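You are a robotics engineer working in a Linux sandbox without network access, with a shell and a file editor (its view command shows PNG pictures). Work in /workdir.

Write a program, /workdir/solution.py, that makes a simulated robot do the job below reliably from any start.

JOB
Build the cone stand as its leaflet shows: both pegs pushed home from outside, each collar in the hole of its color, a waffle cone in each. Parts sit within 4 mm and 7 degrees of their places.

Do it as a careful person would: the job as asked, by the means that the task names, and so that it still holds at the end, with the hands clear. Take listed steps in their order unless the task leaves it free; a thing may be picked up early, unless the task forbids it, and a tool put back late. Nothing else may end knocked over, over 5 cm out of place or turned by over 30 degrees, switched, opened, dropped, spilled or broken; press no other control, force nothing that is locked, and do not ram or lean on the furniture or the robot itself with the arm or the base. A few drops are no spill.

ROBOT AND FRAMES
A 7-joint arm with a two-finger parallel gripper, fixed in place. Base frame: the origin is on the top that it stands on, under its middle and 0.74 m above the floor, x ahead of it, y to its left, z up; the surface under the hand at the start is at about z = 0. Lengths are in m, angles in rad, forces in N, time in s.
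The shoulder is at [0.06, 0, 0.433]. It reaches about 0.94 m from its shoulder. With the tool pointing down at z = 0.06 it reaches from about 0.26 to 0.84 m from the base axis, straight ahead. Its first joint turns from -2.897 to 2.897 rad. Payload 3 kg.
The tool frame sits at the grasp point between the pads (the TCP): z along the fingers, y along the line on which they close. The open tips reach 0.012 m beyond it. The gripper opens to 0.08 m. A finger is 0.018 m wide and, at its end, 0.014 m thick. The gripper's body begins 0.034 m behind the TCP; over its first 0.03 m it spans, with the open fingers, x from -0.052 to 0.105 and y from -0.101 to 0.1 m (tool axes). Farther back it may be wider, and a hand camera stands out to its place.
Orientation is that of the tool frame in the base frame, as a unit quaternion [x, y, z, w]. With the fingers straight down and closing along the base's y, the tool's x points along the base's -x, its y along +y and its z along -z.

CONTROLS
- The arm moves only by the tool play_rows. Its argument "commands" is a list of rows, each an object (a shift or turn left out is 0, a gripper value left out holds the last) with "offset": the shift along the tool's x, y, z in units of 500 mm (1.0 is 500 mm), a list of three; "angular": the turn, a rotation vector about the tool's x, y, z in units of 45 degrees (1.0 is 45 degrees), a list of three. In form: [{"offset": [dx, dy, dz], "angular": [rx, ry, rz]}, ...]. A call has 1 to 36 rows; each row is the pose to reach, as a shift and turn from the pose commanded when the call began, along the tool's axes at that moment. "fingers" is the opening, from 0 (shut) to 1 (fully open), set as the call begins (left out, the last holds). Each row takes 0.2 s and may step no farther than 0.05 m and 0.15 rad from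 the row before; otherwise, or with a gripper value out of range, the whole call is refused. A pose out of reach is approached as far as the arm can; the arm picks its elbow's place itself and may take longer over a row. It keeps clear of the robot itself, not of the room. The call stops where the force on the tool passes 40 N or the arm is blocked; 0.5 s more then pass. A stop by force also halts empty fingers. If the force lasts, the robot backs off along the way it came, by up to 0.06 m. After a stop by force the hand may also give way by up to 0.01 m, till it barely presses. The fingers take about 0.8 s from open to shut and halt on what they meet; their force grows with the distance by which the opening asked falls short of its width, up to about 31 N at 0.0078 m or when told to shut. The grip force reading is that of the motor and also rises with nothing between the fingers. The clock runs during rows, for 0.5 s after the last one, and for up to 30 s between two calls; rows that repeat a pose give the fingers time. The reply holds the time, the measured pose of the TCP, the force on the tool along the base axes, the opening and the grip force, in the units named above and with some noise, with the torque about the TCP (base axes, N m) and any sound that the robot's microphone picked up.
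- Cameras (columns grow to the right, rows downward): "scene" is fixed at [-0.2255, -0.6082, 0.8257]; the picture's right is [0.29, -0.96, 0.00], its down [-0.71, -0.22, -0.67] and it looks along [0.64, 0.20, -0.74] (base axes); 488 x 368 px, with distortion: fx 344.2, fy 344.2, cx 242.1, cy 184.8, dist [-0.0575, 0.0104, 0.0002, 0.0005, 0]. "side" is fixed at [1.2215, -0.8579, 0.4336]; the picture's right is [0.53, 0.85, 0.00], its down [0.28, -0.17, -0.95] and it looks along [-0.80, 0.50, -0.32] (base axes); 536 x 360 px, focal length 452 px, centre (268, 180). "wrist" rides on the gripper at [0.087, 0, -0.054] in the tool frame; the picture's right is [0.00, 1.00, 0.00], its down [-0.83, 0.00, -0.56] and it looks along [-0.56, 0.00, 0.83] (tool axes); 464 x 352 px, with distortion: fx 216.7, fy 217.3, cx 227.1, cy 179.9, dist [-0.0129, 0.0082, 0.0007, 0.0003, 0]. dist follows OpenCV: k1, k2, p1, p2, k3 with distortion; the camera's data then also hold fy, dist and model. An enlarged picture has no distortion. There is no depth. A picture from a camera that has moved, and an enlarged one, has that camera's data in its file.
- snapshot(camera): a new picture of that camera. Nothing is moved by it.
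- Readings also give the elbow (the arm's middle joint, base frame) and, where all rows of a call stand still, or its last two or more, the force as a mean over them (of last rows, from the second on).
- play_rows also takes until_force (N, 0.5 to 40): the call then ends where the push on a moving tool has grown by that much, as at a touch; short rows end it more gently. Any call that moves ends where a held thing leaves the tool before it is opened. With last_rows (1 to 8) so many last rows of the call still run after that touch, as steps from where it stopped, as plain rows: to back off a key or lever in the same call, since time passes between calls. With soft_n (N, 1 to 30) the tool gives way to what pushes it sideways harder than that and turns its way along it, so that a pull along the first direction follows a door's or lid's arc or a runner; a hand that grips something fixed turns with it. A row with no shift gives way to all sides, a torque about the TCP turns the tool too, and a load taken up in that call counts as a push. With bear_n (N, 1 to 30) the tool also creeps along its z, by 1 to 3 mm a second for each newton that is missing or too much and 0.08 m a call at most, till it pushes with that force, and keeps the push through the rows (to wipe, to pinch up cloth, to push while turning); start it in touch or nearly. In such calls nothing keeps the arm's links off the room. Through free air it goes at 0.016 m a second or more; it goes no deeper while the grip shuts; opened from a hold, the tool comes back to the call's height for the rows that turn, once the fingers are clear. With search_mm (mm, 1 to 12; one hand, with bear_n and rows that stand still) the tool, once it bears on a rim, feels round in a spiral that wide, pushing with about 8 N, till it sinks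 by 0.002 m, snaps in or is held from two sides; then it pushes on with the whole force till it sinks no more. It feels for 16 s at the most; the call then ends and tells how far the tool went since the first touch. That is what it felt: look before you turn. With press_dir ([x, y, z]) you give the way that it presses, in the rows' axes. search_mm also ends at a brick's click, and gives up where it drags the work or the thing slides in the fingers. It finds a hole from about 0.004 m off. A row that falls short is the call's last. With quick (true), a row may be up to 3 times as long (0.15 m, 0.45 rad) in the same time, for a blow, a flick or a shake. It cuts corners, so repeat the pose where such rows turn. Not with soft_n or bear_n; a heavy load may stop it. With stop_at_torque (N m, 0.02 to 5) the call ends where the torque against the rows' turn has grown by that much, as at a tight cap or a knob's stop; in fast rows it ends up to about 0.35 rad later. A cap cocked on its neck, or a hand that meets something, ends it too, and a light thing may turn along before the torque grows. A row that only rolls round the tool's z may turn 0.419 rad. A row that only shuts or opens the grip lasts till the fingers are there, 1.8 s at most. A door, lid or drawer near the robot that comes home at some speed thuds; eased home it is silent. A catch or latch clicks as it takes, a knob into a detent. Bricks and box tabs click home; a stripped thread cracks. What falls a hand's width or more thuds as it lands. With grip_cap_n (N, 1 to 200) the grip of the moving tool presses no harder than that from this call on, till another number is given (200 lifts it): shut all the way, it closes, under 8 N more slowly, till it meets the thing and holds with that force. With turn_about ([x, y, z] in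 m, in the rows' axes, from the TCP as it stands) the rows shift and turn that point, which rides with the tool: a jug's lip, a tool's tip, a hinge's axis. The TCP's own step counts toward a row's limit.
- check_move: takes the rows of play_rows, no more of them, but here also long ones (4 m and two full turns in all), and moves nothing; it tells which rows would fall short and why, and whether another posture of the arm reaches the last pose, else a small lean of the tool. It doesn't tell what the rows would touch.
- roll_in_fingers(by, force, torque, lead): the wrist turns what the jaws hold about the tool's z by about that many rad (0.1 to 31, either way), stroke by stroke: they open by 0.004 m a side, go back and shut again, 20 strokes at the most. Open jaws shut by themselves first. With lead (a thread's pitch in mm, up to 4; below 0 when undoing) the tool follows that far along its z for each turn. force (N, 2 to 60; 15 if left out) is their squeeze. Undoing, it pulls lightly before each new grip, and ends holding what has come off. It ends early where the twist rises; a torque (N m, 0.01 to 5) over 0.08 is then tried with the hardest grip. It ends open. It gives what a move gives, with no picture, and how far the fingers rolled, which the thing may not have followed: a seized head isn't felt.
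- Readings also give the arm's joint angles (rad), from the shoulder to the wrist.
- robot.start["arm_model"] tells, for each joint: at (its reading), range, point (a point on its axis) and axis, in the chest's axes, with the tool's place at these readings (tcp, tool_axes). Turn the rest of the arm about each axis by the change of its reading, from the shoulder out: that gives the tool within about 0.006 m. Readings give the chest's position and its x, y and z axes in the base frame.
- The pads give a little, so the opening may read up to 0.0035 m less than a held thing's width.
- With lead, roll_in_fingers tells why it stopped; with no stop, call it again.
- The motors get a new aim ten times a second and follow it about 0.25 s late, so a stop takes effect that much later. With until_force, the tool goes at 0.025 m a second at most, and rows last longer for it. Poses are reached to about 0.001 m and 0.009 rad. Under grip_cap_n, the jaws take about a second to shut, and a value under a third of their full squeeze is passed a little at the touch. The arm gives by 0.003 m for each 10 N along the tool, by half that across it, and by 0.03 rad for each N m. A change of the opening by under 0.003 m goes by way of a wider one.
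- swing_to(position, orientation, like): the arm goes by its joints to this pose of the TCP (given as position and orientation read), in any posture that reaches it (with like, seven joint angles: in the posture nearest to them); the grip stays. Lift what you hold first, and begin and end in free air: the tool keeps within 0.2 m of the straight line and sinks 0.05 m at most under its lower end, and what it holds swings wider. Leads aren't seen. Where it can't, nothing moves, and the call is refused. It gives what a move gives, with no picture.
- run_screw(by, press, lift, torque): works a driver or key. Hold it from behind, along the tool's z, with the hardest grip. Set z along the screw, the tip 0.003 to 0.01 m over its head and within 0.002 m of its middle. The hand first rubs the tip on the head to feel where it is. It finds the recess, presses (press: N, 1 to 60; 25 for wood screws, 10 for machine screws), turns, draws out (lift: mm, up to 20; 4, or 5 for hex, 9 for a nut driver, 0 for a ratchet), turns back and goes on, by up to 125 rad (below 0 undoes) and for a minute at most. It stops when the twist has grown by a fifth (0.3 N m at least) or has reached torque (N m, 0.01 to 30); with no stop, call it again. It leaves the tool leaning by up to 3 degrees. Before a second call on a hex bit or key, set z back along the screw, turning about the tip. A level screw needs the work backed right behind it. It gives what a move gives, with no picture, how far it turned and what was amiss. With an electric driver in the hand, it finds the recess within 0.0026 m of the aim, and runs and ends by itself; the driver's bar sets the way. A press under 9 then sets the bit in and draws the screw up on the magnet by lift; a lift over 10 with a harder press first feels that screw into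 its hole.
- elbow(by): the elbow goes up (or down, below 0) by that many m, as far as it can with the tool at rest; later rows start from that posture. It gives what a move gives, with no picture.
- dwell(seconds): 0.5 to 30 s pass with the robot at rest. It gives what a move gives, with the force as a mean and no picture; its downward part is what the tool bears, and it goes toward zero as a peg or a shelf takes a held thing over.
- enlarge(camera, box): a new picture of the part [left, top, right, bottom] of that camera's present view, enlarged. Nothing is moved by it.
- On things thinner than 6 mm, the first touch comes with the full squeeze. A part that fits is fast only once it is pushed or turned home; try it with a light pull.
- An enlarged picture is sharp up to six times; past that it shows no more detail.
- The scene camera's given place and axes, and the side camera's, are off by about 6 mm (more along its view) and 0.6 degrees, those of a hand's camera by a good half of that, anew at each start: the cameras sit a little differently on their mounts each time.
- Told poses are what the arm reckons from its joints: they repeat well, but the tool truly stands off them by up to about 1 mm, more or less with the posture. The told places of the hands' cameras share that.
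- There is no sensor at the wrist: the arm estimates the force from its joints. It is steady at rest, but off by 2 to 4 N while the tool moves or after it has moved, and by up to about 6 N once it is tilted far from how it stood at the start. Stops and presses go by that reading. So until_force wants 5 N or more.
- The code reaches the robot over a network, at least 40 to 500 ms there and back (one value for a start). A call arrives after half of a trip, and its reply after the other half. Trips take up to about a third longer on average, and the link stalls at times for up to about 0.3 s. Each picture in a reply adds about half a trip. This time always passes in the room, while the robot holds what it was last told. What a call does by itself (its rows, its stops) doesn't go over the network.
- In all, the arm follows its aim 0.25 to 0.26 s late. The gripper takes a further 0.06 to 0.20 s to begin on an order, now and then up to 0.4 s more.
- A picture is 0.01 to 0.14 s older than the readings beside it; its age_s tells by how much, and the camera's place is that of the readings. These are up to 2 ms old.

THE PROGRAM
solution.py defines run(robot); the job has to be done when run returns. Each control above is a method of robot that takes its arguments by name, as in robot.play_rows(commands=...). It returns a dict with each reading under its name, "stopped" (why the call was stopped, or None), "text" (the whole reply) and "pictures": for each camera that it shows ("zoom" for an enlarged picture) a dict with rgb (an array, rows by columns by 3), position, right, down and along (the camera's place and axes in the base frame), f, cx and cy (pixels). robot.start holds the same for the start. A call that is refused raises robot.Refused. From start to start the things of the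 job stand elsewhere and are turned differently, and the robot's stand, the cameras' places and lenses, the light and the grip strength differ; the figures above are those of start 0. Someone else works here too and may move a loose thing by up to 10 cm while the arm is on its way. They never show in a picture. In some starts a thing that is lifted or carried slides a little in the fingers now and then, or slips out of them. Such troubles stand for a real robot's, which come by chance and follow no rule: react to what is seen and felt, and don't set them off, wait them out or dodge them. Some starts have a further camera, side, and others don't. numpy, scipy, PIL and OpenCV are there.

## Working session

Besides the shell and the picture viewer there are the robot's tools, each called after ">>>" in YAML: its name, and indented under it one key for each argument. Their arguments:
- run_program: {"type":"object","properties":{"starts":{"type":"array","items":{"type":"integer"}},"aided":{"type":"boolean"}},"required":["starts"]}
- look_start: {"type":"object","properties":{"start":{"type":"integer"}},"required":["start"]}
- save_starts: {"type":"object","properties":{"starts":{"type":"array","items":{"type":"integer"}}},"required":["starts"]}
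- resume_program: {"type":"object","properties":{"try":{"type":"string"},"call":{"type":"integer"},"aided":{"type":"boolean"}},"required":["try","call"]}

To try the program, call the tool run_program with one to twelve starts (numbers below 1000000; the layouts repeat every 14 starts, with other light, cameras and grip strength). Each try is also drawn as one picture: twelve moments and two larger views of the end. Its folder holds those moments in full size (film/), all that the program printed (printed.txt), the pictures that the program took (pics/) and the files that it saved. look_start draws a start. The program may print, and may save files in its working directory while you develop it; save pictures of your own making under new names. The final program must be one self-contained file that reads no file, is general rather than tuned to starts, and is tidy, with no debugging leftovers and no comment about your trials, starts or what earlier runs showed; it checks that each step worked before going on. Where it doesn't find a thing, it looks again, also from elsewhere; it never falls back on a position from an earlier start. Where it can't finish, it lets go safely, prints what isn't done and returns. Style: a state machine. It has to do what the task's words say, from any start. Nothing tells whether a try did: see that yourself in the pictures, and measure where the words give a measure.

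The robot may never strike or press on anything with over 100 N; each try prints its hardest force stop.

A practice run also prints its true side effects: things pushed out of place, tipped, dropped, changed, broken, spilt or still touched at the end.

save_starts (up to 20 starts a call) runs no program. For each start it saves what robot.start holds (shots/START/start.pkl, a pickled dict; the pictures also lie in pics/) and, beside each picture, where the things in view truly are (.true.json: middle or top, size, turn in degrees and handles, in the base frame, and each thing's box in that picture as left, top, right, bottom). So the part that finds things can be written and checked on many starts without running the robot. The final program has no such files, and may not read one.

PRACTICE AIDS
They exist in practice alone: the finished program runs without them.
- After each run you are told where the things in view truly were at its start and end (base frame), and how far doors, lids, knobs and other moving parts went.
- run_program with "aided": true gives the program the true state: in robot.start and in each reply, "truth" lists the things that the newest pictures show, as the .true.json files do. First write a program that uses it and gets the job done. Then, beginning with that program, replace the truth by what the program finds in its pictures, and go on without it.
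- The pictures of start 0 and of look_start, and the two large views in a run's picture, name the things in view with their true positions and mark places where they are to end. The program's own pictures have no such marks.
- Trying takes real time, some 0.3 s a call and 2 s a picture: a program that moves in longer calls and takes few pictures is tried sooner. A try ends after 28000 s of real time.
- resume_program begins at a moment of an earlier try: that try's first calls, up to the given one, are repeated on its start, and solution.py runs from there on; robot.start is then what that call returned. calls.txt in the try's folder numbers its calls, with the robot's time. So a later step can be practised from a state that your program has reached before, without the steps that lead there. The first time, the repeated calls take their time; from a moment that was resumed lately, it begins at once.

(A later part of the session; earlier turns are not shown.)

```bash
cd /workdir; cat src/g_builder.py | head -420
```

```text
# ---------------------------------------------------------------- the state machine

HOVER = 60 * MM
FIRM = np.array([0.4 * MM, 0.4 * MM, 0.3 * MM, 0.007, 0.005, 0.007])
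SLID = (0.5 * MM, 3 * MM, 0.02, 0.08, 0.02)
# A held part is sought so much lower, and so far across, down and turned from there, while its support is under this.
SLIDES = ((2 * MM, 0, 2 * MM, 0.1, 0.85), (12 * MM, 0, 12 * MM, 0.25, 0.78),
          (0, 9 * MM, 9 * MM, 0.25, 0.62), (0, 24 * MM, 24 * MM, 0.7, 0.5))
FOOT_LEEWAY = np.array([30 * MM, 30 * MM, 1 * MM, 0.002, 0.002, 0.5])
TRIES_PER_SLOT, MOST_TROUBLES = 20, 40

# The shut fingers against the head of a peg, in the peg's frame.
PEG_PUSH = pose((-27 * MM, 0, 15 * MM)) @ DOWN


def box_round(point, radius, height):
    return point * (1, 1, 0) + grid((-radius, radius), (-radius, radius), (0, height))


def outline(thing, margin):
    """The corners of a box round the thing."""
    corners = thing.shape.corners
    return carry(thing.pose, corners + margin * np.sign(corners - thing.shape.middle))


class Builder:
    """Each state is a method that does one step and returns the next state.

    search and calibrate find everything.  Then, slot by slot: choose, plan, inspect, pick, lift, carry,
    align, insert, release, (for a peg) push_home, check.  A part that has to be turned over goes through these
    twice, and is set down on the table in between.  shove frees a part that cannot be gripped where it lies;
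    redirect and set_aside deal with one that has slid in the fingers.  review looks at the whole stand before
    finish, and any Trouble leads to recover.
    """

    def __init__(self, robot):
        self.arm, self.world = Arm(robot), World()
        self.mount, self.white, self.calibrations = np.eye(4), None, 0
        self.slot = self.part = self.move = None
        self.holding = self.interim = False
        self.visited, self.tries = set(), Counter()

    def build(self):
        state = self.search
        while state:
            try:
                state = state()
            except (Trouble, self.arm.robot.Refused) as trouble:
                print(f'{state.__name__}: {trouble}')
                state = None if state == self.finish else self.recover
        undone = [slot.name for slot in SLOTS if self.world.back is None or not self.world.filled(slot)]
        print('Not done: ' + ', '.join(undone) if undone else 'The cone stand is built.')

    def exhausted(self, what, limit):
        self.tries[what] += 1
        return self.tries[what] > limit

    def first_time(self, *look):
        """Whether this look has not been taken since something was last lost."""
        fresh = look not in self.visited
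        self.visited.add(look)
        return fresh

    # ---- moving and looking

    def planner(self, *left_out, slack=0):
        world, load = self.world, None
        if self.holding:
            left_out, load = (self.part,), Thing(self.part.shape, inverse(self.move.grasp))
        ceiling = 0 if self.holding and not world.missing() else LOOSE_TALLEST
        return Planner(self.arm.chain, Relief(world.known(*left_out), world.back), load, ceiling, slack)

    def travel(self, tool, opening=None):
        """Goes up, across, and as far down toward a pose as is safe all round."""
        arm = self.arm
        posture = arm.chain.solve(tool[None])[0][0]
        options = {} if opening is None else {'fingers': min(float(opening) / FULL_OPENING, 1.0)}
        for _ in range(2):
            across, clear = self.planner().route(arm.tool, arm.joints, tool, posture)
            arrived = arm.sweep([(arm.tool, across[0]), across], **options)
            arm.lift_elbow()
            if arrived:
                break
        else:
            height = TALLEST + (0.15 if self.holding else 0.06)
            above = raised(tool, max(height - tool[2, 3], 0))
            postures, costs = arm.chain.solve(above[None])
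            if np.isinf(costs[0]):
                raise Trouble('the place is out of reach')
            arm.rise_to(height)
            arm.swing(above, postures[0])
        arm.glide(clear, 40 * MM)

    def approach(self, tool):
        """Lines up over a pose and goes down to it, ready to stop at a touch."""
        arm = self.arm
        distance, angle = apart(arm.tool, tool)
        aside, height = norm((tool - arm.tool)[:2, 3]), arm.tool[2, 3] - tool[2, 3]
        if distance < 0.4 * MM and angle < 0.4 * DEG:
            return
        if aside > 8 * MM or angle > 6 * DEG:
            self.travel(tool)
        elif aside > 2 * MM and height > 10 * MM:
            arm.glide(raised(tool, height))
        if arm.feel(tool, 7 if self.holding else 10) > 4 * MM:
            raise Trouble(f'the way is not free ({arm.stopped})')

    def look(self, points):
        arm = self.arm
        picture = arm.photograph(points)
        if self.holding:
            self.part.pose = arm.tool @ inverse(self.move.grasp)
        view = View(picture, self.mount, self.white, Thing(Shape(fingers(arm.width, arm.width + 2 * MM, 1)), arm.tool))
        self.white = view.white
        return view

    def stand_off(self, point, distance, yaw, slant):
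        """Brings the camera to face a point; yaw counts from the line behind the trays, if that is known."""
        yaw += 0 if self.world.back is None else heading(self.world.back)
        tool = self.planner().outlook(point, distance, self.arm.seat, self.arm.joints, yaw, slant)
        self.travel(tool, None if self.holding else FULL_OPENING)

    def look_from(self, point, radius, distance, yaw, slant):
        self.stand_off(point, distance, yaw, slant)
        return self.look(box_round(point, radius, 0.12))

    def study(self, thing):
        """Two close views of a thing, from the front left and the front right."""
        point, views = middle(thing), []
        for yaw in (50, 130) if self.world.back[:3, 0] @ self.arm.tool[:3, 0] < 0 else (130, 50):
            self.stand_off(point, 0.17 + 0.5 * thing.shape.radius, yaw * DEG, 0.55)
            views.append(self.look(outline(thing, 30 * MM)))
        return views

    def look_round(self):
        """Fits the part and the loose things round it anew, and takes those that are gone for lost.

        True if all is as it was.
        """
        world, part, point, same = self.world, self.part, middle(self.part), True
        view = self.look(box_round(point, 0.13, 0.1))
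        for item in world.known(*world.built_in()):
            before = item.pose
            if norm((middle(item) - point)[:2]) < 0.2:
                there = world.confirm([view], item, STEADY, 0.28 if item is part else 0.18)
                if there is False or item is part and world.displaced(view, part):
                    self.lose(item)
                same &= item.pose is not None and np.less(deviation(item, before), MOVED).all()
        return same

    def lose(self, item):
        item.lose()
        self.visited.clear()
        return self.search

    def target(self):
        """Where the held part is to go, and the way from there to where it starts to go in."""
        if self.interim:
            return self.move.goal, 20 * MM * UP
        goal = aligned(Thing(self.slot.shape, self.world.goal(self.slot)), self.move.goal)
        return goal, self.world.base()[:3, :3] @ self.slot.entry

    def confirm_supports(self, views):
        """Fits anew what the slot's part is to rest on; if any of that is gone, it is taken for lost."""
        world = self.world
        for item in filter(None, map(world.occupant, self.slot.supports)) if self.slot.supports else [world.foot]:
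            if world.confirm(views, item, STEADY if item is world.foot else SEATED) is False:
                self.lose(item)
                return False
        return True

    # ---- finding everything

    def lookouts(self):
        """Patches of the table (point, radius) and the items to seek in each, the likeliest first."""
        world, missing = self.world, self.world.missing()
        scene = self.arm.robot.start['pictures']['scene']
        centre = np.array(scene['position']) - np.array(scene['along']) * scene['position'][2] / scene['along'][2]
        if world.foot.pose is None and world.back is None:
            ring = carry(spin(2, np.array([1, -1, 2, -2, 3, -3]) * 35 * DEG), centre[None])[:, 0]
            return [(point, 0.4, [world.foot]) for point in (centre, *ring)]
        if world.back is None:
            return [(point, 0.24, world.trays) for point in carry(world.foot.pose, grid((-0.31, 0.31, 0), [0], [0]))]
        lost = [middle(Thing(item.shape, item.last)) * (1, 1, 0) for item in missing if item.last is not None]
        patches = [(point, 0.17, missing) for point in lost]
        for tray, shapes in zip(world.trays[::-1], ((CONE, *COLLARS.values()), (DISH, UPRIGHT, RACK, PEG))):
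            unseen = [item for item in missing if item.last is None and item.shape in shapes]
            patches += [(middle(tray), 0.15, unseen)] if unseen and tray.pose is not None else []
        sweep = carry(world.back, grid(span(0.44, 0.22), [-0.19], [0]))
        sweep = sorted(sweep, key=lambda point: norm(point - lost[0]) if lost else 0)
        return patches + [(point, 0.19, missing) for point in sweep]

    def search(self):
        """Looks at one more patch, from two sides, for what is missing; from other sides once all have been seen."""
        world = self.world
        if world.back is None and all(tray.pose is not None for tray in world.trays):
            world.chart()
        if world.foot.pose is not None and self.calibrations < (1 if world.back is None else 2):
            return self.calibrate
        if not world.missing():
            return self.carry if self.holding else self.choose
        for attempt, yaws in enumerate(((0, 80), (130, 40), (-70, 170))):
            for point, radius, items in self.lookouts():
                if self.first_time(attempt, radius, *np.round(point[:2] / 0.05)):
                    views = [self.look_from(point, radius, min(0.1 + 1.6 * radius, 0.5), yaw * DEG, 0.3)
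                             for yaw in yaws[:1 + bool(self.calibrations)]]
                    self.examine(views, point, items, attempt)
                    return self.search
        print('Something cannot be found.')
        return self.give_up

    def examine(self, views, point, items, attempt):
        """Seeks the items in views of a patch, and takes a closer look at what might be one of them."""
        world = self.world
        if world.back is None:
            world.find(views, items, attempt > 0, 0.4 - 0.03 * attempt)
            return
        for tray in world.trays:
            if tray.pose is not None and norm(middle(tray) - point) < 0.2:
                world.confirm(views, tray, LYING)
        hints = [Thing(item.shape, item.last) for item in items if item.last is not None]
        hints = [hint for hint in hints if norm((middle(hint) - point)[:2]) < 0.1]
        for hint in hints + world.find(views, items, attempt > 0, 0.47)[:3]:
            sought = [item for item in items if item.shape is hint.shape and item.pose is None]
            if sought and self.first_time(attempt, *np.round(middle(hint) / 0.03)):
                world.find(self.study(hint), sought, attempt > 0, 0.45 - 0.05 * attempt, hint)

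    def calibrate(self):
        """Fits the foot and the camera's seat on the hand to views from all round: from high up, later from closer."""
        foot, distance = self.world.foot, 0.4 if self.world.back is None else 0.27
        views = [self.look_from(middle(foot), 0.14, distance, yaw * DEG, 0.45) for yaw in (140, 50, -40, -130)]
        self.world.single_out(views, foot)
        reaches = (12, 9, 6, 4, 2.5, 1.5, 1, 1) if not self.calibrations else (4, 2.5, 1.5, 1, 1)
        match = fit(views, foot, FOOT_LEEWAY, reaches=reaches, mount=True)
        if min(judge([view], Thing(FOOT, match.pose)).support for view in views) < 0.6:
            return self.give_up if self.exhausted('calibration', 3) else self.lose(foot)
        foot.pose, self.mount = match.pose, inverse(views[0].told) @ views[0].camera
        self.arm.reconcile()
        self.calibrations += 1
        return self.search

    # ---- one part after the other

    def choose(self):
        if self.world.missing():
            return self.search
        self.slot = next(filter(self.due, SLOTS), None)
        return self.plan if self.slot else self.review

    def due(self, slot):
        """Whether the slot wants work.  A peg that stands out a little is pushed again, but only a few times."""
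        world = self.world
        if not world.filled(slot):
            return not world.built_on(slot)
        return slot.shape is PEG and world.stands_out(slot) > 1.2 * MM and self.tries[slot, 'push'] < 4

    def plan(self):
        """Picks a part for the slot, with a grasp that takes it there, or else to where it can be gripped anew."""
        world, slot = self.world, self.slot
        if self.exhausted(slot, TRIES_PER_SLOT):
            return self.give_up
        self.part, self.interim = world.occupant(slot), False
        if self.part and slot.shape is PEG:
            return self.push_home
        goal, built_in = world.goal(slot), world.built_in()
        spare = [part for part in world.parts if part.shape is slot.shape and part not in built_in]
        spare = [self.part] if self.part else sorted(spare, key=lambda part: deviation(part, goal))
        for slack, self.interim in ((0, False), (0, True), (1, False), (1, True)):
            for self.part in spare:
                planner = self.planner(self.part, slack=slack)
                self.move = (planner.detour if self.interim else planner.direct)(self.part, goal)
                if self.move:
                    return self.inspect
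        self.part, self.interim = spare[0], False
        if not self.exhausted((slot, 'no grasp'), 6):
            return self.lose(self.part) if self.part in built_in else self.shove
        print(f'There is no way to grip the {slot.name}.')
        return self.give_up

    def shove(self):
        """Pushes a part that is hemmed in toward the open, and has it sought anew."""
        arm, part = self.arm, self.part
        push = self.planner(part).shove(part, self.planner())
        if push is not None:
            start, end = push
            self.travel(start, 0.0)
            self.approach(start)
            short, way = arm.feel(end, 13), unit((end - start)[:3, 3])
            part.pose, part.refuted = pose(max(SHOVE - short, 0) / 2 * way) @ part.pose, []
            back = pose(-8 * MM * way) @ arm.tool
            arm.sweep([(arm.tool, back), (back, raised(back, HOVER))], 15 * MM)
        return self.lose(part)

    def inspect(self):
        """From above the part, makes sure that it and the things round it still are where they were."""
        self.travel(raised(self.part.pose @ self.move.grasp, HOVER), self.move.width + SPARE)
        return self.pick if self.look_round() else self.search

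    def pick(self):
        arm, world, part, move = self.arm, self.world, self.part, self.move
        before, in_slot = part.pose, part is world.occupant(self.slot)
        self.approach(raised(before @ move.grasp, HOVER))
        if not self.look_round():
            return self.search
        least = max(0.48 - 0.04 * self.tries[self.slot], 0.3)
        if not world.confirm([self.look(outline(part, 10 * MM))], part, SEATED if in_slot else LYING, least):
            return self.lose(part)
        if np.greater(deviation(part, before), MOVED).any() or world.filled(self.slot):
            return self.choose
        grasp = part.pose @ move.grasp
        self.approach(grasp)
        arm.stay(6, fingers=0.0, grip_cap_n=part.shape.squeeze)
        if not max(move.width - 7 * MM, 0.4 * move.width) < arm.width < move.width + 5 * MM:
            raise Trouble(f'the fingers did not close on the part for the {self.slot.name}')
        off = inverse(grasp) @ arm.tool  # the pads centre and square the part, the rest of this stays
        self.move = move._replace(grasp=move.grasp @ pose(off[:3, 3] * (1, 0, 1), rotvec(off) * (0, 1, 0)))
        self.holding, self.tries['mishaps'] = True, 0
        return self.lift

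    def lift(self):
        """Draws the part out of where it is.  If it sticks or starts to slip, it is put back."""
        arm = self.arm
        start, width = arm.tool, arm.width
        in_slot = self.part is self.world.occupant(self.slot)
        way = self.world.base()[:3, :3] @ self.slot.entry if in_slot else 22 * MM * UP
        if arm.feel(pose(way) @ start, 10) < 4 * MM and arm.width > max(width - 4 * MM, 0.4 * self.move.width):
            return self.carry
        if arm.width > 0.4 * self.move.width:
            arm.feel(start, 6)
            arm.open(self.move.width + SPARE)
        self.holding = False
        raise Trouble(f'the part for the {self.slot.name} did not come along')

    def carry(self):
        goal, entry = self.target()
        self.travel(pose(entry) @ goal @ self.move.grasp)
        return self.align

    def find_in_hand(self, view):
        """Measures how the part lies in the fingers; True if it was seen.  An odd slide has to show clearly."""
        tool, part = self.arm.tool, self.part
        plumb = tool @ spin(1, np.arctan2(-tool[2, 0], -tool[2, 2]))

        def worth(match):
            x, y, z = carry(inverse(tool) @ match.pose, part.shape.skin[:, :3]).T
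            pinched = ((np.abs(x) < 10 * MM) & (np.abs(y) < self.arm.width / 2 + 3 * MM) & (z < 12 * MM)).any()
            step = inverse(plumb) @ match.pose @ inverse(part.pose) @ plumb
            across, _, down = step[:3, 3] / MM
            oddity = 0.04 * abs(across) + max(-0.04 * down, 0.01 * down) + 0.01 * norm(rotvec(step)) / DEG
            return pinched * merit(match) - min(oddity, 0.22)

        self.world.single_out([view], part)
        matches = [fit([view], part, FIRM, tool)]
        if matches[0].support < 0.85:
            matches += nudged([view], part, FIRM, plumb, MM * grid((-1.5, 0, 1.5), [0], (-1, 1, 3)))
        for sunk, across, down, turn, doubt in SLIDES:
            if max(matches, key=worth).support < doubt:
                guess = Thing(part.shape, pose(sunk * plumb[:3, 2]) @ part.pose)
                guess = narrow_down([view], guess, (across, 0, down, 0, turn, 0), plumb)
                matches.append(fit([view], guess, np.array([0.3 * MM + across / 4, *SLID]), plumb))
        match = max(matches, key=worth)
        if match.support < 0.35:
            return False
        part.pose, self.move = match.pose, self.move._replace(grasp=inverse(match.pose) @ tool)
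        return True

    def align(self):
        """Looks at the part in the hand and at its place, and brings it to where it starts to go in."""
        arm, part = self.arm, self.part
        for _ in range(5):
            frames = (self.target()[0], arm.tool @ inverse(self.move.grasp))
            view = self.look(np.vstack([outline(Thing(part.shape, frame), 25 * MM) for frame in frames]))
            if arm.width < 0.4 * self.move.width or not self.find_in_hand(view):
                raise Trouble('the part is not in the hand as it should be')
            if not self.interim and (not self.confirm_supports([view]) or any(map(self.due, self.slot.supports))):
                return self.search if self.world.foot.pose is None else self.set_aside
            goal, entry = self.target()
            if self.planner().put(self.move, goal[None], goal[None]) is None:
                return self.redirect
            start = pose(entry) @ goal @ self.move.grasp
            near = np.less(apart(arm.tool, start), (3 * MM, 2.5 * DEG)).all()
            self.approach(start)
            if near:
                break
        return self.insert

    def redirect(self):
        """The part cannot go in as it is now held: turns it about, or else sets it down."""
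        if self.exhausted((self.slot, 'redirect'), 6):
            return self.finish
        goals = self.world.goal(self.slot) @ self.part.shape.twins
        move = None if self.interim else self.planner().put(self.move, goals, goals)
        if move is None:
            return self.set_aside
        self.move = move
        return self.carry

    def set_aside(self):
        """Chooses a free place on the table for the held part; if the fingers stand out, it is let go a bit higher."""
        planner = self.planner()
        for height in (0, 7 * MM):
            for releases, rests, costs in planner.spots(self.part.shape, self.arm.tool[:3, 3]):
                if move := planner.put(self.move, raised(releases, height), rests, costs):
                    self.move, self.interim = move, True
                    return self.carry
        return self.finish

    def insert(self):
        arm, slot = self.arm, self.slot
        goal, entry = self.target()
        seat, way = goal @ self.move.grasp, unit(entry)
        if self.interim:
            arm.feel(seat, 6)
            return self.release

        def short():
            return (arm.tool - seat)[:3, 3] @ way

        arm.feel(pose(-slot.press * way) @ seat, 8 if slot.press > 0 else 6)
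        if short() > slot.short and slot.press > 0 and arm.width > 0.4 * self.move.width:
```

```bash
cd /workdir; cat src/g_builder.py | tail -n +421
```

```text
            arm.stay(2, bear_n=10, search_mm=4, press_dir=(-way @ arm.tool[:3, :3]).tolist())
        if short() <= slot.short:
            return self.release
        arm.feel(pose((norm(entry) + 15 * MM - short()) * way) @ arm.tool, 15)
        raise Trouble(f'the {slot.name} did not go in')

    def release(self):
        self.part.pose = self.move.rest if self.interim else self.target()[0]
        self.arm.open(self.move.width + SPARE)
        self.holding = False
        self.arm.glide(raised(self.arm.tool, HOVER), 15 * MM)
        return self.push_home if self.part.shape is PEG and not self.interim else self.check

    def push_home(self):
        """Pushes the peg with the shut fingers.  Unheld, it does not bind in its hole; the frame gives a little."""
        arm, goal = self.arm, self.world.goal(self.slot)
        tools = goal @ PEG_PUSH @ spin(2, np.array([0, np.pi]))
        touch = tools[apart(arm.tool, tools)[1].argmin()]
        self.tries[self.slot, 'push'] += 1
        start, end = (pose(goal[:3, 0] * way * MM) @ touch for way in (-20, min(1 + self.tries[self.slot, 'push'], 4)))
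        self.travel(start, 0.0)
        self.approach(start)
        arm.feel(end, 7)
        arm.sweep([(arm.tool, start), (start, raised(start, HOVER))], 15 * MM)
        return self.check

    def check(self):
        """Sees where the part has come to lie."""
        world, part = self.world, self.part
        views = [self.look(outline(part, 25 * MM))] if self.interim else self.study(part)
        if not self.interim and not self.confirm_supports(views):
            return self.search
        return self.choose if world.confirm(views, part, LYING if self.interim else SEATED) else self.lose(part)

    # ---- the end, and troubles

    def review(self):
        """Measures every part of the stand, one half after the other."""
        world = self.world
        if self.exhausted('review', 4):
            return self.finish
        for side in BOTH:
            centre = carry(world.base(), np.array([[side * 0.09, 0, 0.09]]))[0]
            views = [self.look_from(centre, 0.11, 0.27, (90 + side * turn) * DEG, 0.7) for turn in (35, -25)]
            for item in [world.foot] + world.built_in():
                near = side * carry(inverse(world.base()), middle(item)[None])[0, 0] > -0.01
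                if near and world.confirm(views, item, STEADY if item is world.foot else SEATED, 0.22) is False:
                    return self.lose(item)
        return self.choose if any(map(self.due, SLOTS)) else self.finish

    def recover(self):
        """Gets clear, and finds out afresh where the part and the things round it are."""
        arm, world, part = self.arm, self.world, self.part
        if self.exhausted('troubles', MOST_TROUBLES):
            return self.finish
        arm.stay(4)
        if self.holding and arm.width > 0.4 * self.move.width:
            return self.set_aside if self.exhausted('mishaps', 2) else self.carry
        if self.holding:
            part.pose, self.holding = arm.tool @ inverse(self.move.grasp), False
            self.lose(part)
        elif self.move and 1 * MM < arm.width < self.move.width + 6 * MM:
            arm.open(self.move.width + SPARE)
        arm.rise_to(0.22)
        if part and part.pose is not None and part not in world.built_in():
            self.lose(part)
        return self.search

    def give_up(self):
        self.tries['troubles'] = MOST_TROUBLES
        return self.set_aside if self.holding else self.finish

    def finish(self):
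        """Sets down anything still held, and takes the hand clear."""
        arm = self.arm
        if self.holding:
            arm.feel(raised(arm.tool, -arm.tool[2, 3]), 6)
            arm.open(arm.width + SPARE)
            self.holding, self.part.pose = False, None
        arm.rise_to(TALLEST + 0.05)


def run(robot):
    Builder(robot).build()
```

```bash
cd /workdir; cat src/a_head.py src/d_arm.py
```

```text
"""Builds the cone stand as its leaflet shows.

The parts are found with the wrist camera by fitting their models to the pictures.  Grasps and paths are
planned on a height map of everything that was found.  A state machine (Builder) takes the parts in the
leaflet's order, and looks at each one before it is gripped, in the hand, and again in its place.
Lengths are in m and angles in rad, except in the part models, which are in mm.
"""
from collections import Counter, namedtuple
from copy import copy
from functools import cached_property, lru_cache

import cv2
import numpy as np
from scipy.spatial.transform import Rotation

MM = 1e-3
DEG = np.pi / 180
UP = np.array([0.0, 0.0, 1.0])


class Trouble(Exception):
    """A step did not go as planned."""


# ---------------------------------------------------------------- poses (4 x 4, singly or in stacks)

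def pose(at=(0, 0, 0), turn=(0, 0, 0)):
    """The pose with this origin and this rotation vector."""
    at, turn = np.broadcast_arrays(np.asarray(at, float), np.asarray(turn, float))
    result = np.zeros(at.shape[:-1] + (4, 4))
    result[..., :3, :3] = Rotation.from_rotvec(turn.reshape(-1, 3).copy()).as_matrix().reshape(at.shape + (3,))
    result[..., :3, 3] = at
    result[..., 3, 3] = 1
    return result


def spin(axis, angle):
    """Turns about the x, y or z axis (0, 1 or 2)."""
    return pose(turn=np.multiply.outer(angle, np.eye(3)[axis]))


def from_axes(at, x, y, z):
    result = pose(at)
    result[:3, :3] = Rotation.from_matrix(np.column_stack([x, y, z])).as_matrix()
    return result


def inverse(frame):
    return np.linalg.inv(frame)


def rotvec(frame):
    return Rotation.from_matrix(frame[..., :3, :3]).as_rotvec()


def carry(frame, points):
    """Points given in the frame (or in each of a stack of frames), in the frame's parent."""
    return np.c_[points, np.ones(len(points))] @ frame[..., :3, :].swapaxes(-1, -2)


def apart(first, second):
    """The distance and the angle between two poses."""
    step = inverse(first) @ second
    return norm(step[..., :3, 3]), norm(rotvec(step))


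def between(first, second, shares):
    """Poses on the straight way from the first to the second."""
    step = inverse(first) @ second
    return first @ pose(shares[:, None] * step[..., :3, 3], shares[:, None] * rotvec(step))


def paced(chain, step, turn=0.14):
    """Poses along a chain of poses, at most a step and a turn apart, that start and end gently."""
    chain = np.array(chain)
    distances, angles = apart(chain[:-1], chain[1:])
    efforts = np.r_[0, np.cumsum(np.maximum(distances / step, angles / turn) + 1e-9)]
    ramp = np.arange(np.ceil(efforts[-1]) + 2 if efforts[-1] > 0.1 else 1) + 1
    shares = np.cumsum(np.minimum(np.minimum(ramp, ramp[::-1]), 3))
    marks = np.interp(shares / shares[-1] * efforts[-1], efforts, np.arange(len(chain)))
    links = np.minimum(marks.astype(int), len(chain) - 2)
    return between(chain[links], chain[links + 1], marks - links)


def raised(frame, height):
    return pose(np.multiply.outer(height, UP)) @ frame


def heading(frame):
    return np.arctan2(frame[..., 1, 0] - frame[..., 0, 1], frame[..., 0, 0] + frame[..., 1, 1])


def norm(vectors):
    return np.linalg.norm(vectors, axis=-1)


def unit(vectors):
    return vectors / (norm(vectors)[..., None] + 1e-12)


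def span(reach, step):
    """Evenly spaced values from -reach to reach, zero among them."""
    return np.linspace(-reach, reach, 2 * int(np.ceil(reach / step - 1e-9)) + 1)


def grid(*axes):
    return np.stack(np.meshgrid(*axes, indexing='ij'), -1).reshape(-1, len(axes))


def some(rows, count):
    """At most so many of the rows, taken from all over."""
    return rows[np.sort(np.random.default_rng(0).permutation(len(rows))[:count])]


# ---------------------------------------------------------------- the arm

DOWN = spin(1, np.pi)
FULL_OPENING = 80 * MM


class Chain:
    """The arm's kinematics, for stacks of postures."""

    USUAL = np.array([0, 0.2, 0, 2.2, 0, 0.8, -0.8])
    ELBOW_UP = np.array([1, 1, 0, 1, 1, 1, 1])  # with the third joint at rest, the elbow is at its highest
    BALL = 60 * MM * unit(grid((-1, 0, 1), (-1, 0, 1), (-1, -0.4, 0)))

    def __init__(self, start):
        model = start['arm_model']
        axes = unit(np.array(model['axis']))
        across = unit(np.cross(axes, (0.3, 0.5, 0.8)))
        frames = [from_axes(at, x, np.cross(z, x), z) for at, x, z in zip(model['point'], across, axes)]
        frames.append(from_axes(model['tcp'], *model['tool_axes']))
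        self.links = inverse(np.array([np.eye(4)] + frames[:-1])) @ frames
        self.links[0] = from_axes(start['chest position'], *start['chest axes']) @ self.links[0]
        self.at = np.array(model['at'])
        self.low, self.high = np.array(model['range']).T
        self.low[[1, 3]] = -0.6, 0.55  # the arm neither leans back into the unseen room nor stretches out

    def frames(self, joints):
        """The frames of the seven joints (their z is the axis) and of the tool."""
        frames = np.empty((8, len(joints), 4, 4))
        frames[0] = self.links[0]
        for k, angle in enumerate((joints - self.at).T[..., None]):
            x, y, cosine, sine = frames[k, ..., 0].copy(), frames[k, ..., 1].copy(), np.cos(angle), np.sin(angle)
            frames[k, ..., 0], frames[k, ..., 1] = cosine * x + sine * y, cosine * y - sine * x
            frames[k + 1] = (frames[k].reshape(-1, 4) @ self.links[k + 1]).reshape(-1, 4, 4)
        return frames

    def bulk(self, frames):
        """Points on the underside of the wrist and the forearm."""
        wrist, flange = frames[4, :, :3, 3], frames[6, :, :3, 3]
        forearm, bracket, ahead = frames[4:7, :, :3, 2]
        centres = [wrist + out * bracket - back * forearm
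                   for out, back in ((0, 0), (0.075, 0), (0.075, 0.09), (0.05, 0.18), (0, 0.27))]
        centres += [flange - back * ahead for back in (0.03, 0.11)]
        return (np.stack(centres, 1)[:, :, None] + self.BALL).reshape(len(wrist), -1, 3)

    def advance(self, joints, tools, free):
        """Postures nearer to the tool poses, by the least motion of the free joints, and how far off they were."""
        frames = self.frames(joints)
        turn = np.cross(frames[7, :, :3, :3], tools[:, :3, :3], axis=1).sum(2) / 2
        error = np.c_[(tools - frames[7])[:, :3, 3], 0.3 * turn]
        axes = frames[:7, :, :3, 2] * free[:, None, None]
        slopes = np.dstack([np.cross(axes, (frames[7] - frames[:7])[..., :3, 3]), 0.3 * axes]).swapaxes(0, 1)
        change = (slopes @ np.linalg.solve(slopes.swapaxes(1, 2) @ slopes + 1e-4 * np.eye(6), error[..., None]))[..., 0]
        return joints + change / np.maximum(1, np.abs(change).max(1, keepdims=True) / 0.35), norm(error)

    def track(self, joints, tools):
        """The postures that the robot takes by itself as it runs through the poses."""
        postures = [joints[None]]
        for tool in np.repeat(tools[:, None], 2, 0):
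            postures.append(self.advance(postures[-1], tool, np.ones(7))[0])
        return np.vstack(postures[2::2])

    def elbow_aside(self, joints):
        """How far the elbow is from the upright plane through the shoulder and the wrist."""
        shoulder, elbow, wrist = self.frames(joints[None])[[1, 3, 4], 0, :3, 3]
        return abs(unit(np.cross(wrist - shoulder, UP)) @ (elbow - shoulder))

    def solve(self, tools):
        """Elbow-up postures for tool poses, and how awkward each is (infinite where there is none)."""
        joints = np.tile(self.USUAL, (len(tools), 1))
        joints[:, 0] = np.arctan2(*(tools - self.links[0])[:, 1::-1, 3].T)
        joints[:, 6] += heading(inverse(self.frames(joints)[7]) @ tools)
        unsolved = np.arange(len(tools))
        for _ in range(25):
            joints[unsolved], errors = self.advance(joints[unsolved], tools[unsolved], self.ELBOW_UP)
            unsolved = unsolved[errors > 1 * MM]
            if not len(unsolved):
                break
        centre = (self.low[6] + self.high[6]) / 2
        joints[:, 6] = (joints[:, 6] - centre + np.pi) % (2 * np.pi) + centre - np.pi
        room = np.minimum(joints - self.low, self.high - joints)
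        awkward = 25 * (np.maximum(0.4 - room, 0) ** 2).sum(1)
        awkward += 0.3 * joints[:, 4] ** 2 + 0.03 * (joints[:, 6] - centre) ** 2
        awkward[room.min(1) < 0.1] = awkward[unsolved] = np.inf
        return joints, awkward


class Arm:
    """Moves the tool and takes pictures.  Poses are kept in the frame in which the camera's place is told."""

    def __init__(self, robot):
        self.robot, self.chain = robot, Chain(robot.start)
        self.drift = np.zeros(3)
        self.note(robot.start)
        self.lens = robot.start['pictures']['wrist']
        self.seat = inverse(self.tool) @ told_pose(self.lens)
        self.pairs = []

    def note(self, reply):
        self.reading = pose(reply['position'], Rotation.from_quat(reply['orientation']).as_rotvec())
        self.tool = pose(self.drift) @ self.reading
        self.joints, self.width = np.array(reply['joint angles']), reply['gripper_width']
        self.stopped = reply['stopped']

    def reconcile(self):
        """Parts the camera's seat on the hand from the small offset between readings and pictures."""
        readings, cameras = np.array(self.pairs).swapaxes(0, 1)
        rows = [np.c_[reading[:3, :3], np.eye(3)] for reading in readings] + [np.eye(6)[3:] * 0.2]
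        found = np.linalg.lstsq(np.vstack(rows), np.r_[(cameras - readings)[:, :3, 3].ravel(), 0, 0, 0], rcond=None)[0]
        turn = Rotation.from_matrix((inverse(readings) @ cameras)[:, :3, :3]).mean().as_rotvec()
        self.seat, self.drift = pose(found[:3], turn), found[3:]

    def photograph(self, points):
        """An enlarged picture of the wrist camera that takes in the points."""
        local = carry(inverse(self.tool @ self.seat), points)
        size = np.array(np.shape(self.lens['rgb'])[1::-1])
        pixels = (self.lens['cx'], self.lens['cy']) + self.lens['f'] * local[:, :2] / np.maximum(local[:, 2:], 0.01)
        low, high = np.clip([pixels.min(0), pixels.max(0)], 0, size)
        half = size * max(((high - low) / size).max(), 1 / 6) / 2
        centre = np.clip((low + high) / 2, half, size - half)
        box = np.round(np.r_[centre - half, centre + half]).astype(int).tolist()
        picture = self.robot.enlarge(camera='wrist', box=box)['pictures']['zoom']
        self.pairs.append((self.reading, told_pose(picture)))
        self.tool = told_pose(picture) @ inverse(self.seat)
        return picture

    def follow(self, tools, **options):
        """Runs through the poses; False if it is stopped or falls short."""
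        for part in np.array_split(tools, np.ceil(len(tools) / 35)):
            rows = [{'offset': (step[:3, 3] / 0.5).tolist(), 'angular': (rotvec(step) / (45 * DEG)).tolist()}
                    for step in inverse(self.tool) @ part]
            self.note(self.robot.play_rows(commands=rows + rows[-1:], **options))
            if self.stopped or np.greater(apart(self.tool, part[-1]), (10 * MM, 4 * DEG)).any():
                return False
        return True

    def sweep(self, chains, step=40 * MM, **options):
        """Runs along chains of poses in free air; False if it falls short."""
        arrived = self.follow(np.concatenate([paced(chain, step) for chain in chains]), **options)
        if self.stopped:
            raise Trouble(f'the arm was stopped ({self.stopped})')
        return arrived

    def glide(self, tool, step=25 * MM):
        if np.greater(apart(self.tool, tool), (1.5 * MM, 0.6 * DEG)).any():
            self.sweep([(self.tool, tool)], step)

    def rise_to(self, height):
        if height > self.tool[2, 3]:
            self.glide(raised(self.tool, height - self.tool[2, 3]))

    def feel(self, tool, force):
        """Goes slowly and straight toward a pose, till it meets this force; tells how far it stayed from it."""
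        distance, angle = apart(self.tool, tool)
        count = int(max(distance / (4.8 * MM), angle / 0.04)) + 1
        self.follow(between(self.tool, tool, (np.arange(count) + 1) / count), until_force=force)
        return apart(self.tool, tool)[0]

    def open(self, width):
        self.stay(4, fingers=min(float(width) / FULL_OPENING, 1.0))

    def stay(self, rows, **options):
        self.note(self.robot.play_rows(commands=[{'offset': [0, 0, 0]}] * rows, **options))

    def lift_elbow(self):
        """Brings the elbow back up where it has strayed; the tool stays."""
        if self.chain.elbow_aside(self.joints) > 35 * MM:
            (joints,), (awkward,) = self.chain.solve(self.tool[None])
            if np.isfinite(awkward) and np.abs(joints - self.joints).max() < 0.5:
                self.swing(self.tool, joints)
            else:
                self.note(self.robot.elbow(by=0.3))

    def swing(self, tool, joints):
        try:
            self.note(self.robot.swing_to(position=(tool[:3, 3] - self.drift).tolist(), like=joints.tolist(),
                                          orientation=Rotation.from_matrix(tool[:3, :3]).as_quat().tolist()))
        except self.robot.Refused as refusal:
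            raise Trouble(f'the arm cannot get there ({refusal})') from None
```

```bash
cd /workdir; cat src/e_plan.py
```

```text
# ---------------------------------------------------------------- planning

SPARE = 14 * MM       # how much wider than a pinch the fingers open
SAG = 12 * MM         # how far a load may have slid in the fingers without eating into the margins
RUN_UP, SHOVE = 42 * MM, 60 * MM  # how far from a thing a push starts, and how far it takes it
TALLEST = 0.29        # of anything on the table, the leaflet included
LOOSE_TALLEST = 0.145
LEAFLET_LEAN = 20 * DEG
PALM_POINTS = cloud(palm(), 12 * MM)
PALM_POINTS = PALM_POINTS[(PALM_POINTS[:, 2] > -0.09) | (np.abs(PALM_POINTS[:, 1]) > 0.1)]

Grasps = namedtuple('Grasps', 'poses widths costs')
Move = namedtuple('Move', 'grasp width goal rest')  # the part is let go at the goal and comes to lie at rest


@lru_cache(None)
def grasps_of(shape):
    """Tool poses in the shape's frame at which both pads meet it and the rest of the hand clears it."""
    found = []
    for at, axis, width, cost in shape.pinches:
        at, width = np.array(at) * MM, width * MM
        angle, flip, depth = grid(np.arange(72) * 5 * DEG, (0, np.pi), np.array([0, 2, 4, 6, 8.5, 12, 17]) * MM).T
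        tools = pose(at, np.array([(0, 0, 90), (0, 0, 0), (90, 0, 0)])[axis] * DEG) @ spin(1, angle) @ spin(2, flip)
        tools = tools @ pose(np.outer(-depth, UP))
        near = shape.skin[norm(shape.skin[:, :3] - at) < width / 2 + 18 * MM, :3]
        near = near[np.abs(np.abs((near - at)[:, axis]) - width / 2) < 1.5 * MM]
        x, y, z = np.moveaxis(carry(inverse(tools), near), -1, 0)
        touched = (np.abs(x) < 9 * MM) & (z > -8 * MM) & (z < 12 * MM)
        contact = np.minimum((touched & (y > 0)).sum(1), (touched & (y < 0)).sum(1))
        tools, contact = tools[contact > 0.15 * contact.max()], contact[contact > 0.15 * contact.max()]
        hand = Shape(fingers(width + 8 * MM, width + SPARE, 1) + palm(4))
        free = ~hand.tint_at(carry(inverse(tools), shape.points)).any(1)
        found.append((tools[free], np.full(free.sum(), width), cost + 2 * (1 - contact[free] / contact.max())))
    return Grasps(*map(np.concatenate, zip(*found)))


def lean_costs(goals, rests):
    return 1.0 * (apart(goals, rests)[1] > 1 * DEG)


def hump(heights):
    """Heights over the given ones that rise once and fall once, a step early and late, and not too steeply."""
    heights = np.minimum(np.maximum.accumulate(heights), np.maximum.accumulate(heights[::-1])[::-1])
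    steps = np.abs(np.subtract.outer(*[np.arange(len(heights))] * 2))
    return (heights - 40 * MM * np.maximum(steps - 1, 0)).max(1)


class Relief:
    """A height map of the things on the table, with a sloping wall for the leaflet behind the trays."""

    CELL = 2 * MM

    def __init__(self, things, back):
        self.back, self.maps = back, {}
        if back is None:
            self.corner, self.heights = np.zeros(2), np.full((1, 1), TALLEST, np.float32)
            return
        self.corner = back[:2, 3] - 0.7
        self.heights = np.zeros((700, 700), np.float32)
        x, y = np.meshgrid(*[np.arange(700) * self.CELL - 0.7] * 2, indexing='ij')
        along, behind = (x * back[0, k] + y * back[1, k] for k in (0, 1))
        self.heights[:] = np.clip((behind - 15 * MM) / np.tan(LEAFLET_LEAN), 0, TALLEST) * (np.abs(along) < 0.295)
        for thing in things:
            points = carry(thing.pose, thing.shape.skin[:, :3])
            np.maximum.at(self.heights, self.cells(points), points[:, 2].astype(np.float32))

    def cells(self, points):
        return tuple(np.clip(((points[..., k] - self.corner[k]) / self.CELL).astype(int), 0, len(self.heights) - 1)
                     for k in (0, 1))

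    def under(self, points, margin=0):
        """The greatest height within a margin round each point."""
        if margin not in self.maps:
            cells = round(margin / self.CELL)
            square = cv2.dilate(self.heights, np.ones((3, 3), np.uint8), iterations=(cells + 1) // 2)
            cross = cv2.getStructuringElement(cv2.MORPH_CROSS, (3, 3))
            self.maps[margin] = cv2.dilate(square, cross, iterations=cells // 2)
        return self.maps[margin][self.cells(points)]

    def gap(self, points, margin=0):
        """How high each set of points stands over what is within a margin round it."""
        return (points[..., 2] - self.under(points, margin)).min(-1)

    def gaps(self, frames, points, margin=0):
        return np.concatenate([self.gap(carry(part, points), margin)
                               for part in np.array_split(frames, 1 + len(frames) // 200)])


class Planner:
    """Chooses grasps, paths and places to look from.

    load is what the hand holds (posed in the tool frame) or None, and paths keep above the ceiling.  slack
    (0 to 1) gives up margins where a thing is gripped.
    """

    def __init__(self, chain, relief, load, ceiling, slack):
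        self.chain, self.relief, self.load, self.ceiling, self.slack = chain, relief, load, ceiling, slack

    def postures(self, tools):
        joints, costs = self.chain.solve(tools)
        room = self.relief.gap(self.chain.bulk(self.chain.frames(joints)), 14 * MM)
        return joints, np.where(room > 10 * MM, costs, np.inf)

    def hand_costs(self, grasps, frames, slack):
        """For each grasp and each pose of the thing, how ill the hand stands."""
        upward = frames[:, 2, :3] @ grasps.poses[:, :3, :3]
        tilt = np.arccos(np.clip(-upward[..., 2], -1, 1))
        costs = (tilt / (35 * DEG)) ** 2 + tilt / (25 * DEG) + 30 * upward[..., 1] ** 2
        costs += 9 * np.maximum(-upward[..., 0] - 0.62, 0)  # a camera that looks level tells distances poorly
        costs[(tilt > (58 + 10 * slack) * DEG) | (np.abs(upward[..., 1]) > 0.14 + 0.1 * slack)] = np.inf
        for width in np.unique(grasps.widths):
            tests = ((cloud(fingers(width, width + SPARE, -1.5 * slack), 5 * MM), 0, (1.5 - 2 * slack) * MM, np.inf),
                     (PALM_POINTS[::9], 6 * MM, (5 - 3 * slack) * MM, np.inf),
                     (PALM_POINTS, 6 * MM, (5 - 3 * slack) * MM, np.inf),
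                     (PALM_POINTS[::3], 14 * MM, 12 * MM, 0.7))
            for points, margin, least, penalty in tests:
                grasp, frame = np.nonzero(np.isfinite(costs) & (grasps.widths == width)[:, None])
                tight = self.relief.gaps(frames[frame] @ grasps.poses[grasp], points, margin) < least
                costs[grasp[tight], frame[tight]] += penalty
        return costs

    def add_postures(self, costs, grasps, frames):
        grasp, frame = np.nonzero(np.isfinite(costs))
        if len(grasp):
            costs[grasp, frame] += self.postures(frames[frame] @ grasps.poses[grasp])[1]
        return costs

    def transfers(self, shape, sources, goals, slack=0):
        """For each grasp the best source to take the thing from, and the whole cost of bringing it to each goal."""
        grasps = grasps_of(shape)
        picks = self.hand_costs(grasps, sources, slack) + grasps.costs[:, None]
        drops = np.full((len(picks), len(goals)), np.inf)
        usable = np.isfinite(picks.min(1))
        drops[usable] = self.hand_costs(Grasps(*(field[usable] for field in grasps)), goals, 0)
        picks[np.isinf(drops.min(1))] = np.inf
        picks = self.add_postures(picks, grasps, sources)
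        return picks.argmin(1), self.add_postures(drops + picks.min(1)[:, None], grasps, goals)

    def best_move(self, thing, goals, rests, onward):
        """The cheapest move to one of the goals, counting onward costs; it suits the thing's frame as it lies."""
        shape, grasps, usable = thing.shape, grasps_of(thing.shape), np.isfinite(onward)
        goals, rests = goals[usable], rests[usable]
        if not usable.any():
            return None
        twins, costs = self.transfers(shape, thing.pose @ shape.twins, goals, self.slack)
        costs += onward[usable] + lean_costs(goals, rests)
        if not np.isfinite(costs).any():
            return None
        grasp, goal = np.unravel_index(costs.argmin(), costs.shape)
        twin = shape.twins[twins[grasp]]
        return Move(twin @ grasps.poses[grasp], grasps.widths[grasp], goals[goal] @ twin.T, rests[goal] @ twin.T)

    def direct(self, thing, goal):
        goals = goal @ thing.shape.twins
        return self.best_move(thing, goals, goals, np.zeros(len(goals)))

    def detour(self, thing, goal):
        """A move to a spot from which new grasps can take the thing on to the goal, sought backward from there."""
        shape, ends = thing.shape, goal @ thing.shape.twins
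        for releases, rests, costs in self.spots(shape, (middle(thing) + goal[:3, 3]) / 2):
            onward = self.transfers(shape, ends, np.concatenate(rests[:, 0]))[1]
            onward = onward.reshape(len(onward), len(rests), -1).min((0, 2)) + costs
            if move := self.best_move(thing, releases, rests, np.broadcast_to(onward[:, None, None], rests.shape[:3])):
                return move
            ends = np.concatenate([ends, some(releases[np.isfinite(onward)], 12).reshape(-1, 4, 4)])
        return None

    def put(self, move, goals, rests, costs=0):
        """The move with the best of the goals for a thing that is already held, if any will do."""
        costs = np.repeat(costs, goals[..., 0, 0].size // np.size(costs))
        goals, rests = goals.reshape(-1, 4, 4), rests.reshape(-1, 4, 4)
        grasps = Grasps(move.grasp[None], np.array([move.width]), np.zeros(1))
        costs = costs + lean_costs(goals, rests)
        costs += self.add_postures(self.hand_costs(grasps, goals, 1), grasps, goals)[0]
        best = costs.argmin()
        return move._replace(goal=goals[best], rest=rests[best]) if np.isfinite(costs[best]) else None

    def spots(self, shape, near):
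        """For each rest in turn, the poses to let the shape go in, those that it then lies in, and the spots' costs.

        The poses are ordered by spot, lean and twin.  The spots are on low and level ground, and the cheapest are
        in the open, near a point and far from the table's front edge.
        """
        along, ahead = grid(span(0.38, 0.02), span(0.1, 0.02) + 0.185).T
        places = carry(self.relief.back, np.c_[along, -ahead, 0 * along])
        places[:, 2] = self.relief.under(places)
        costs = 3 * norm(places - near) + 9 * self.relief.under(places, 0.11) + 12 * np.maximum(ahead - 0.21, 0)
        order = np.argsort(costs)
        order = order[places[order, 2] < TRAY_TOP + 4 * MM]
        places, costs, points = pose(places[order]), costs[order], some(shape.points, 200)
        for rest, releases in zip(shape.rests, shape.releases):
            spots, chosen = [], []
            for turn in spin(2, np.arange(0, shape.headings(rest) - 1e-6, 20 * DEG)):
                ground = carry(places @ turn @ rest, points)
                level = self.relief.under(ground, 14 * MM).max(1) - self.relief.under(ground).min(1) < 2 * MM
                for _ in range(int(shape.radius / (6 * MM))):
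                    if level.any():
                        chosen.append(level.argmax())
                        spots.append(places[chosen[-1]] @ turn)
                        level &= norm((places - spots[-1])[:, :2, 3]) > 0.07
            if spots:
                spots = np.array(spots)[:, None, None]
                poses = np.broadcast_arrays(spots @ releases[:, None] @ shape.twins, spots @ rest @ shape.twins)
                yield *poses, costs[chosen]

    def shove(self, thing, whole):
        """The poses between which the shut fingers push the thing toward the open, if there are any.

        The relief leaves the thing out, that of the planner whole does not.  Fingers that meet the thing
        high up or lean over it would pin it down.
        """
        points = carry(thing.pose, thing.shape.points)
        yaw, tilt = grid(np.arange(24) * 15 * DEG, span(40 * DEG, 20 * DEG)).T
        hands = (pose(some(points, 100))[:, None] @ spin(2, yaw) @ spin(1, tilt) @ DOWN).reshape(-1, 4, 4)
        best, least = None, np.inf
        for way in spin(2, np.arange(16) * np.pi / 8)[:, :3, 0]:
            places = points + np.linspace(0.25, 1, 4)[:, None, None] * SHOVE * way
            blocked = (places[..., 2] + 3 * MM < self.relief.under(places)).mean()
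            crowded = sum(self.relief.under(places[-1], margin).mean() for margin in (0.02, 0.05, 0.09))
            ahead = -carry(inverse(self.relief.back), places[-1])[:, 1].mean()
            off = hands[:, :3, 3] - middle(thing)
            costs = (60 * blocked + 100 * crowded + 200 * max(ahead - 0.26, 0) + 70 * off[:, 2]
                     + 3 * np.abs(off @ np.cross(UP, way)) / thing.shape.radius - 2 * hands[:, :3, 2] @ way)
            starts, frames = hands @ pose(-8 * MM * UP), pose(np.linspace(-RUN_UP, SHOVE, 5)[:, None] * way)
            for planner, stops in ((whole, frames[:1]), (self, frames[1:])):
                pushes = Grasps(starts, np.zeros(len(starts)), costs)
                costs = costs + planner.add_postures(planner.hand_costs(pushes, stops, 0.5), pushes, stops).mean(1)
                starts, costs = starts[costs < least], costs[costs < least]
            if len(starts):
                best, least = frames[[0, -1]] @ starts[costs.argmin()], costs.min()
        return best

    def outlook(self, target, distance, seat, joints, yaw, slant):
        """A tool pose whose camera sees the target, clear of the fingers, from about this distance, yaw and slant."""
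        sight = seat @ spin(0, 11 * DEG)
        veer, lean, extra = grid(span(0.9, 0.3), slant + span(0.6, 0.15), np.arange(5) * 0.05).T
        cameras = pose(target) @ spin(2, yaw + veer) @ spin(1, -lean) @ DOWN @ spin(2, np.pi / 2)
        tools = cameras @ pose(np.outer(-distance - extra, UP)) @ inverse(sight)
        postures, costs = self.postures(tools)
        costs += 2 * veer ** 2 + 8 * (lean - slant) ** 2 + 20 * extra + 0.03 * norm(postures - joints) ** 2
        costs[self.headroom(tools, self.chain.frames(postures)) < 0] = np.inf
        if np.isinf(costs.min()):
            raise Trouble('there is no place to look from')
        return tools[costs.argmin()]

    def headroom(self, tools, frames):
        """How much lower the arm, with its load, could safely pass through each pose."""
        hand = carry(tools, np.vstack([PALM_POINTS[::2], cloud(fingers(0, FULL_OPENING), 12 * MM)]))
        if self.load:
            hand = np.hstack([hand, carry(tools @ self.load.pose, self.load.shape.points) - SAG * UP])
        links = self.chain.bulk(frames) + (tools - frames[7])[:, None, :3, 3]
        gaps = [self.relief.gap(points, 20 * MM) for points in (hand, links)] + [hand[..., 2].min(1) - self.ceiling]
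        return np.min(gaps, 0) - 20 * MM

    def route(self, tool, joints, goal, posture):
        """A straight way to above the goal, turning as the joints allow and no higher than it has to be.

        A load is turned before it sets off.  With the way goes the lowest pose over the goal that is clear all round.
        """
        change = posture - joints
        turning = int(abs(change[6]) / 0.1) if self.load else 0
        count = int(max(apart(tool, goal)[0] / (20 * MM), np.abs(change[:6 if turning else 7]).sum() / 0.1)) + 2
        shares = np.r_[np.zeros(turning), np.linspace(0, 1, count)][:, None]
        postures = joints + shares * change
        postures[:, 6] = joints[6] + change[6] * np.minimum(np.arange(len(shares)) / (turning or count - 1), 1)
        frames = self.chain.frames(postures)
        fixes = (rotvec(inverse(frames[7, 0]) @ tool), rotvec(inverse(frames[7, -1]) @ goal))
        tools = frames[7] @ pose(turn=fixes[0] + shares * (fixes[1] - fixes[0]))
        tools[:, :3, 3] = tool[:3, 3] + shares * (goal - tool)[:3, 3]
        lowest = tools[:, 2, 3] - self.headroom(tools, frames)
        tools[:, 2, 3] = hump(np.maximum(lowest, np.r_[tool[2, 3], lowest[1:-1], goal[2, 3]]))
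        taken = self.chain.track(joints, np.concatenate([paced((tool, tools[0]), 40 * MM), tools]))[-len(tools):]
        needed = hump(tools[:, 2, 3] - self.headroom(tools, self.chain.frames(taken)))
        tools[:, 2, 3] = np.maximum(tools[:, 2, 3], needed)
        return tools, raised(goal, max(lowest[-1] - goal[2, 3], 0))
```

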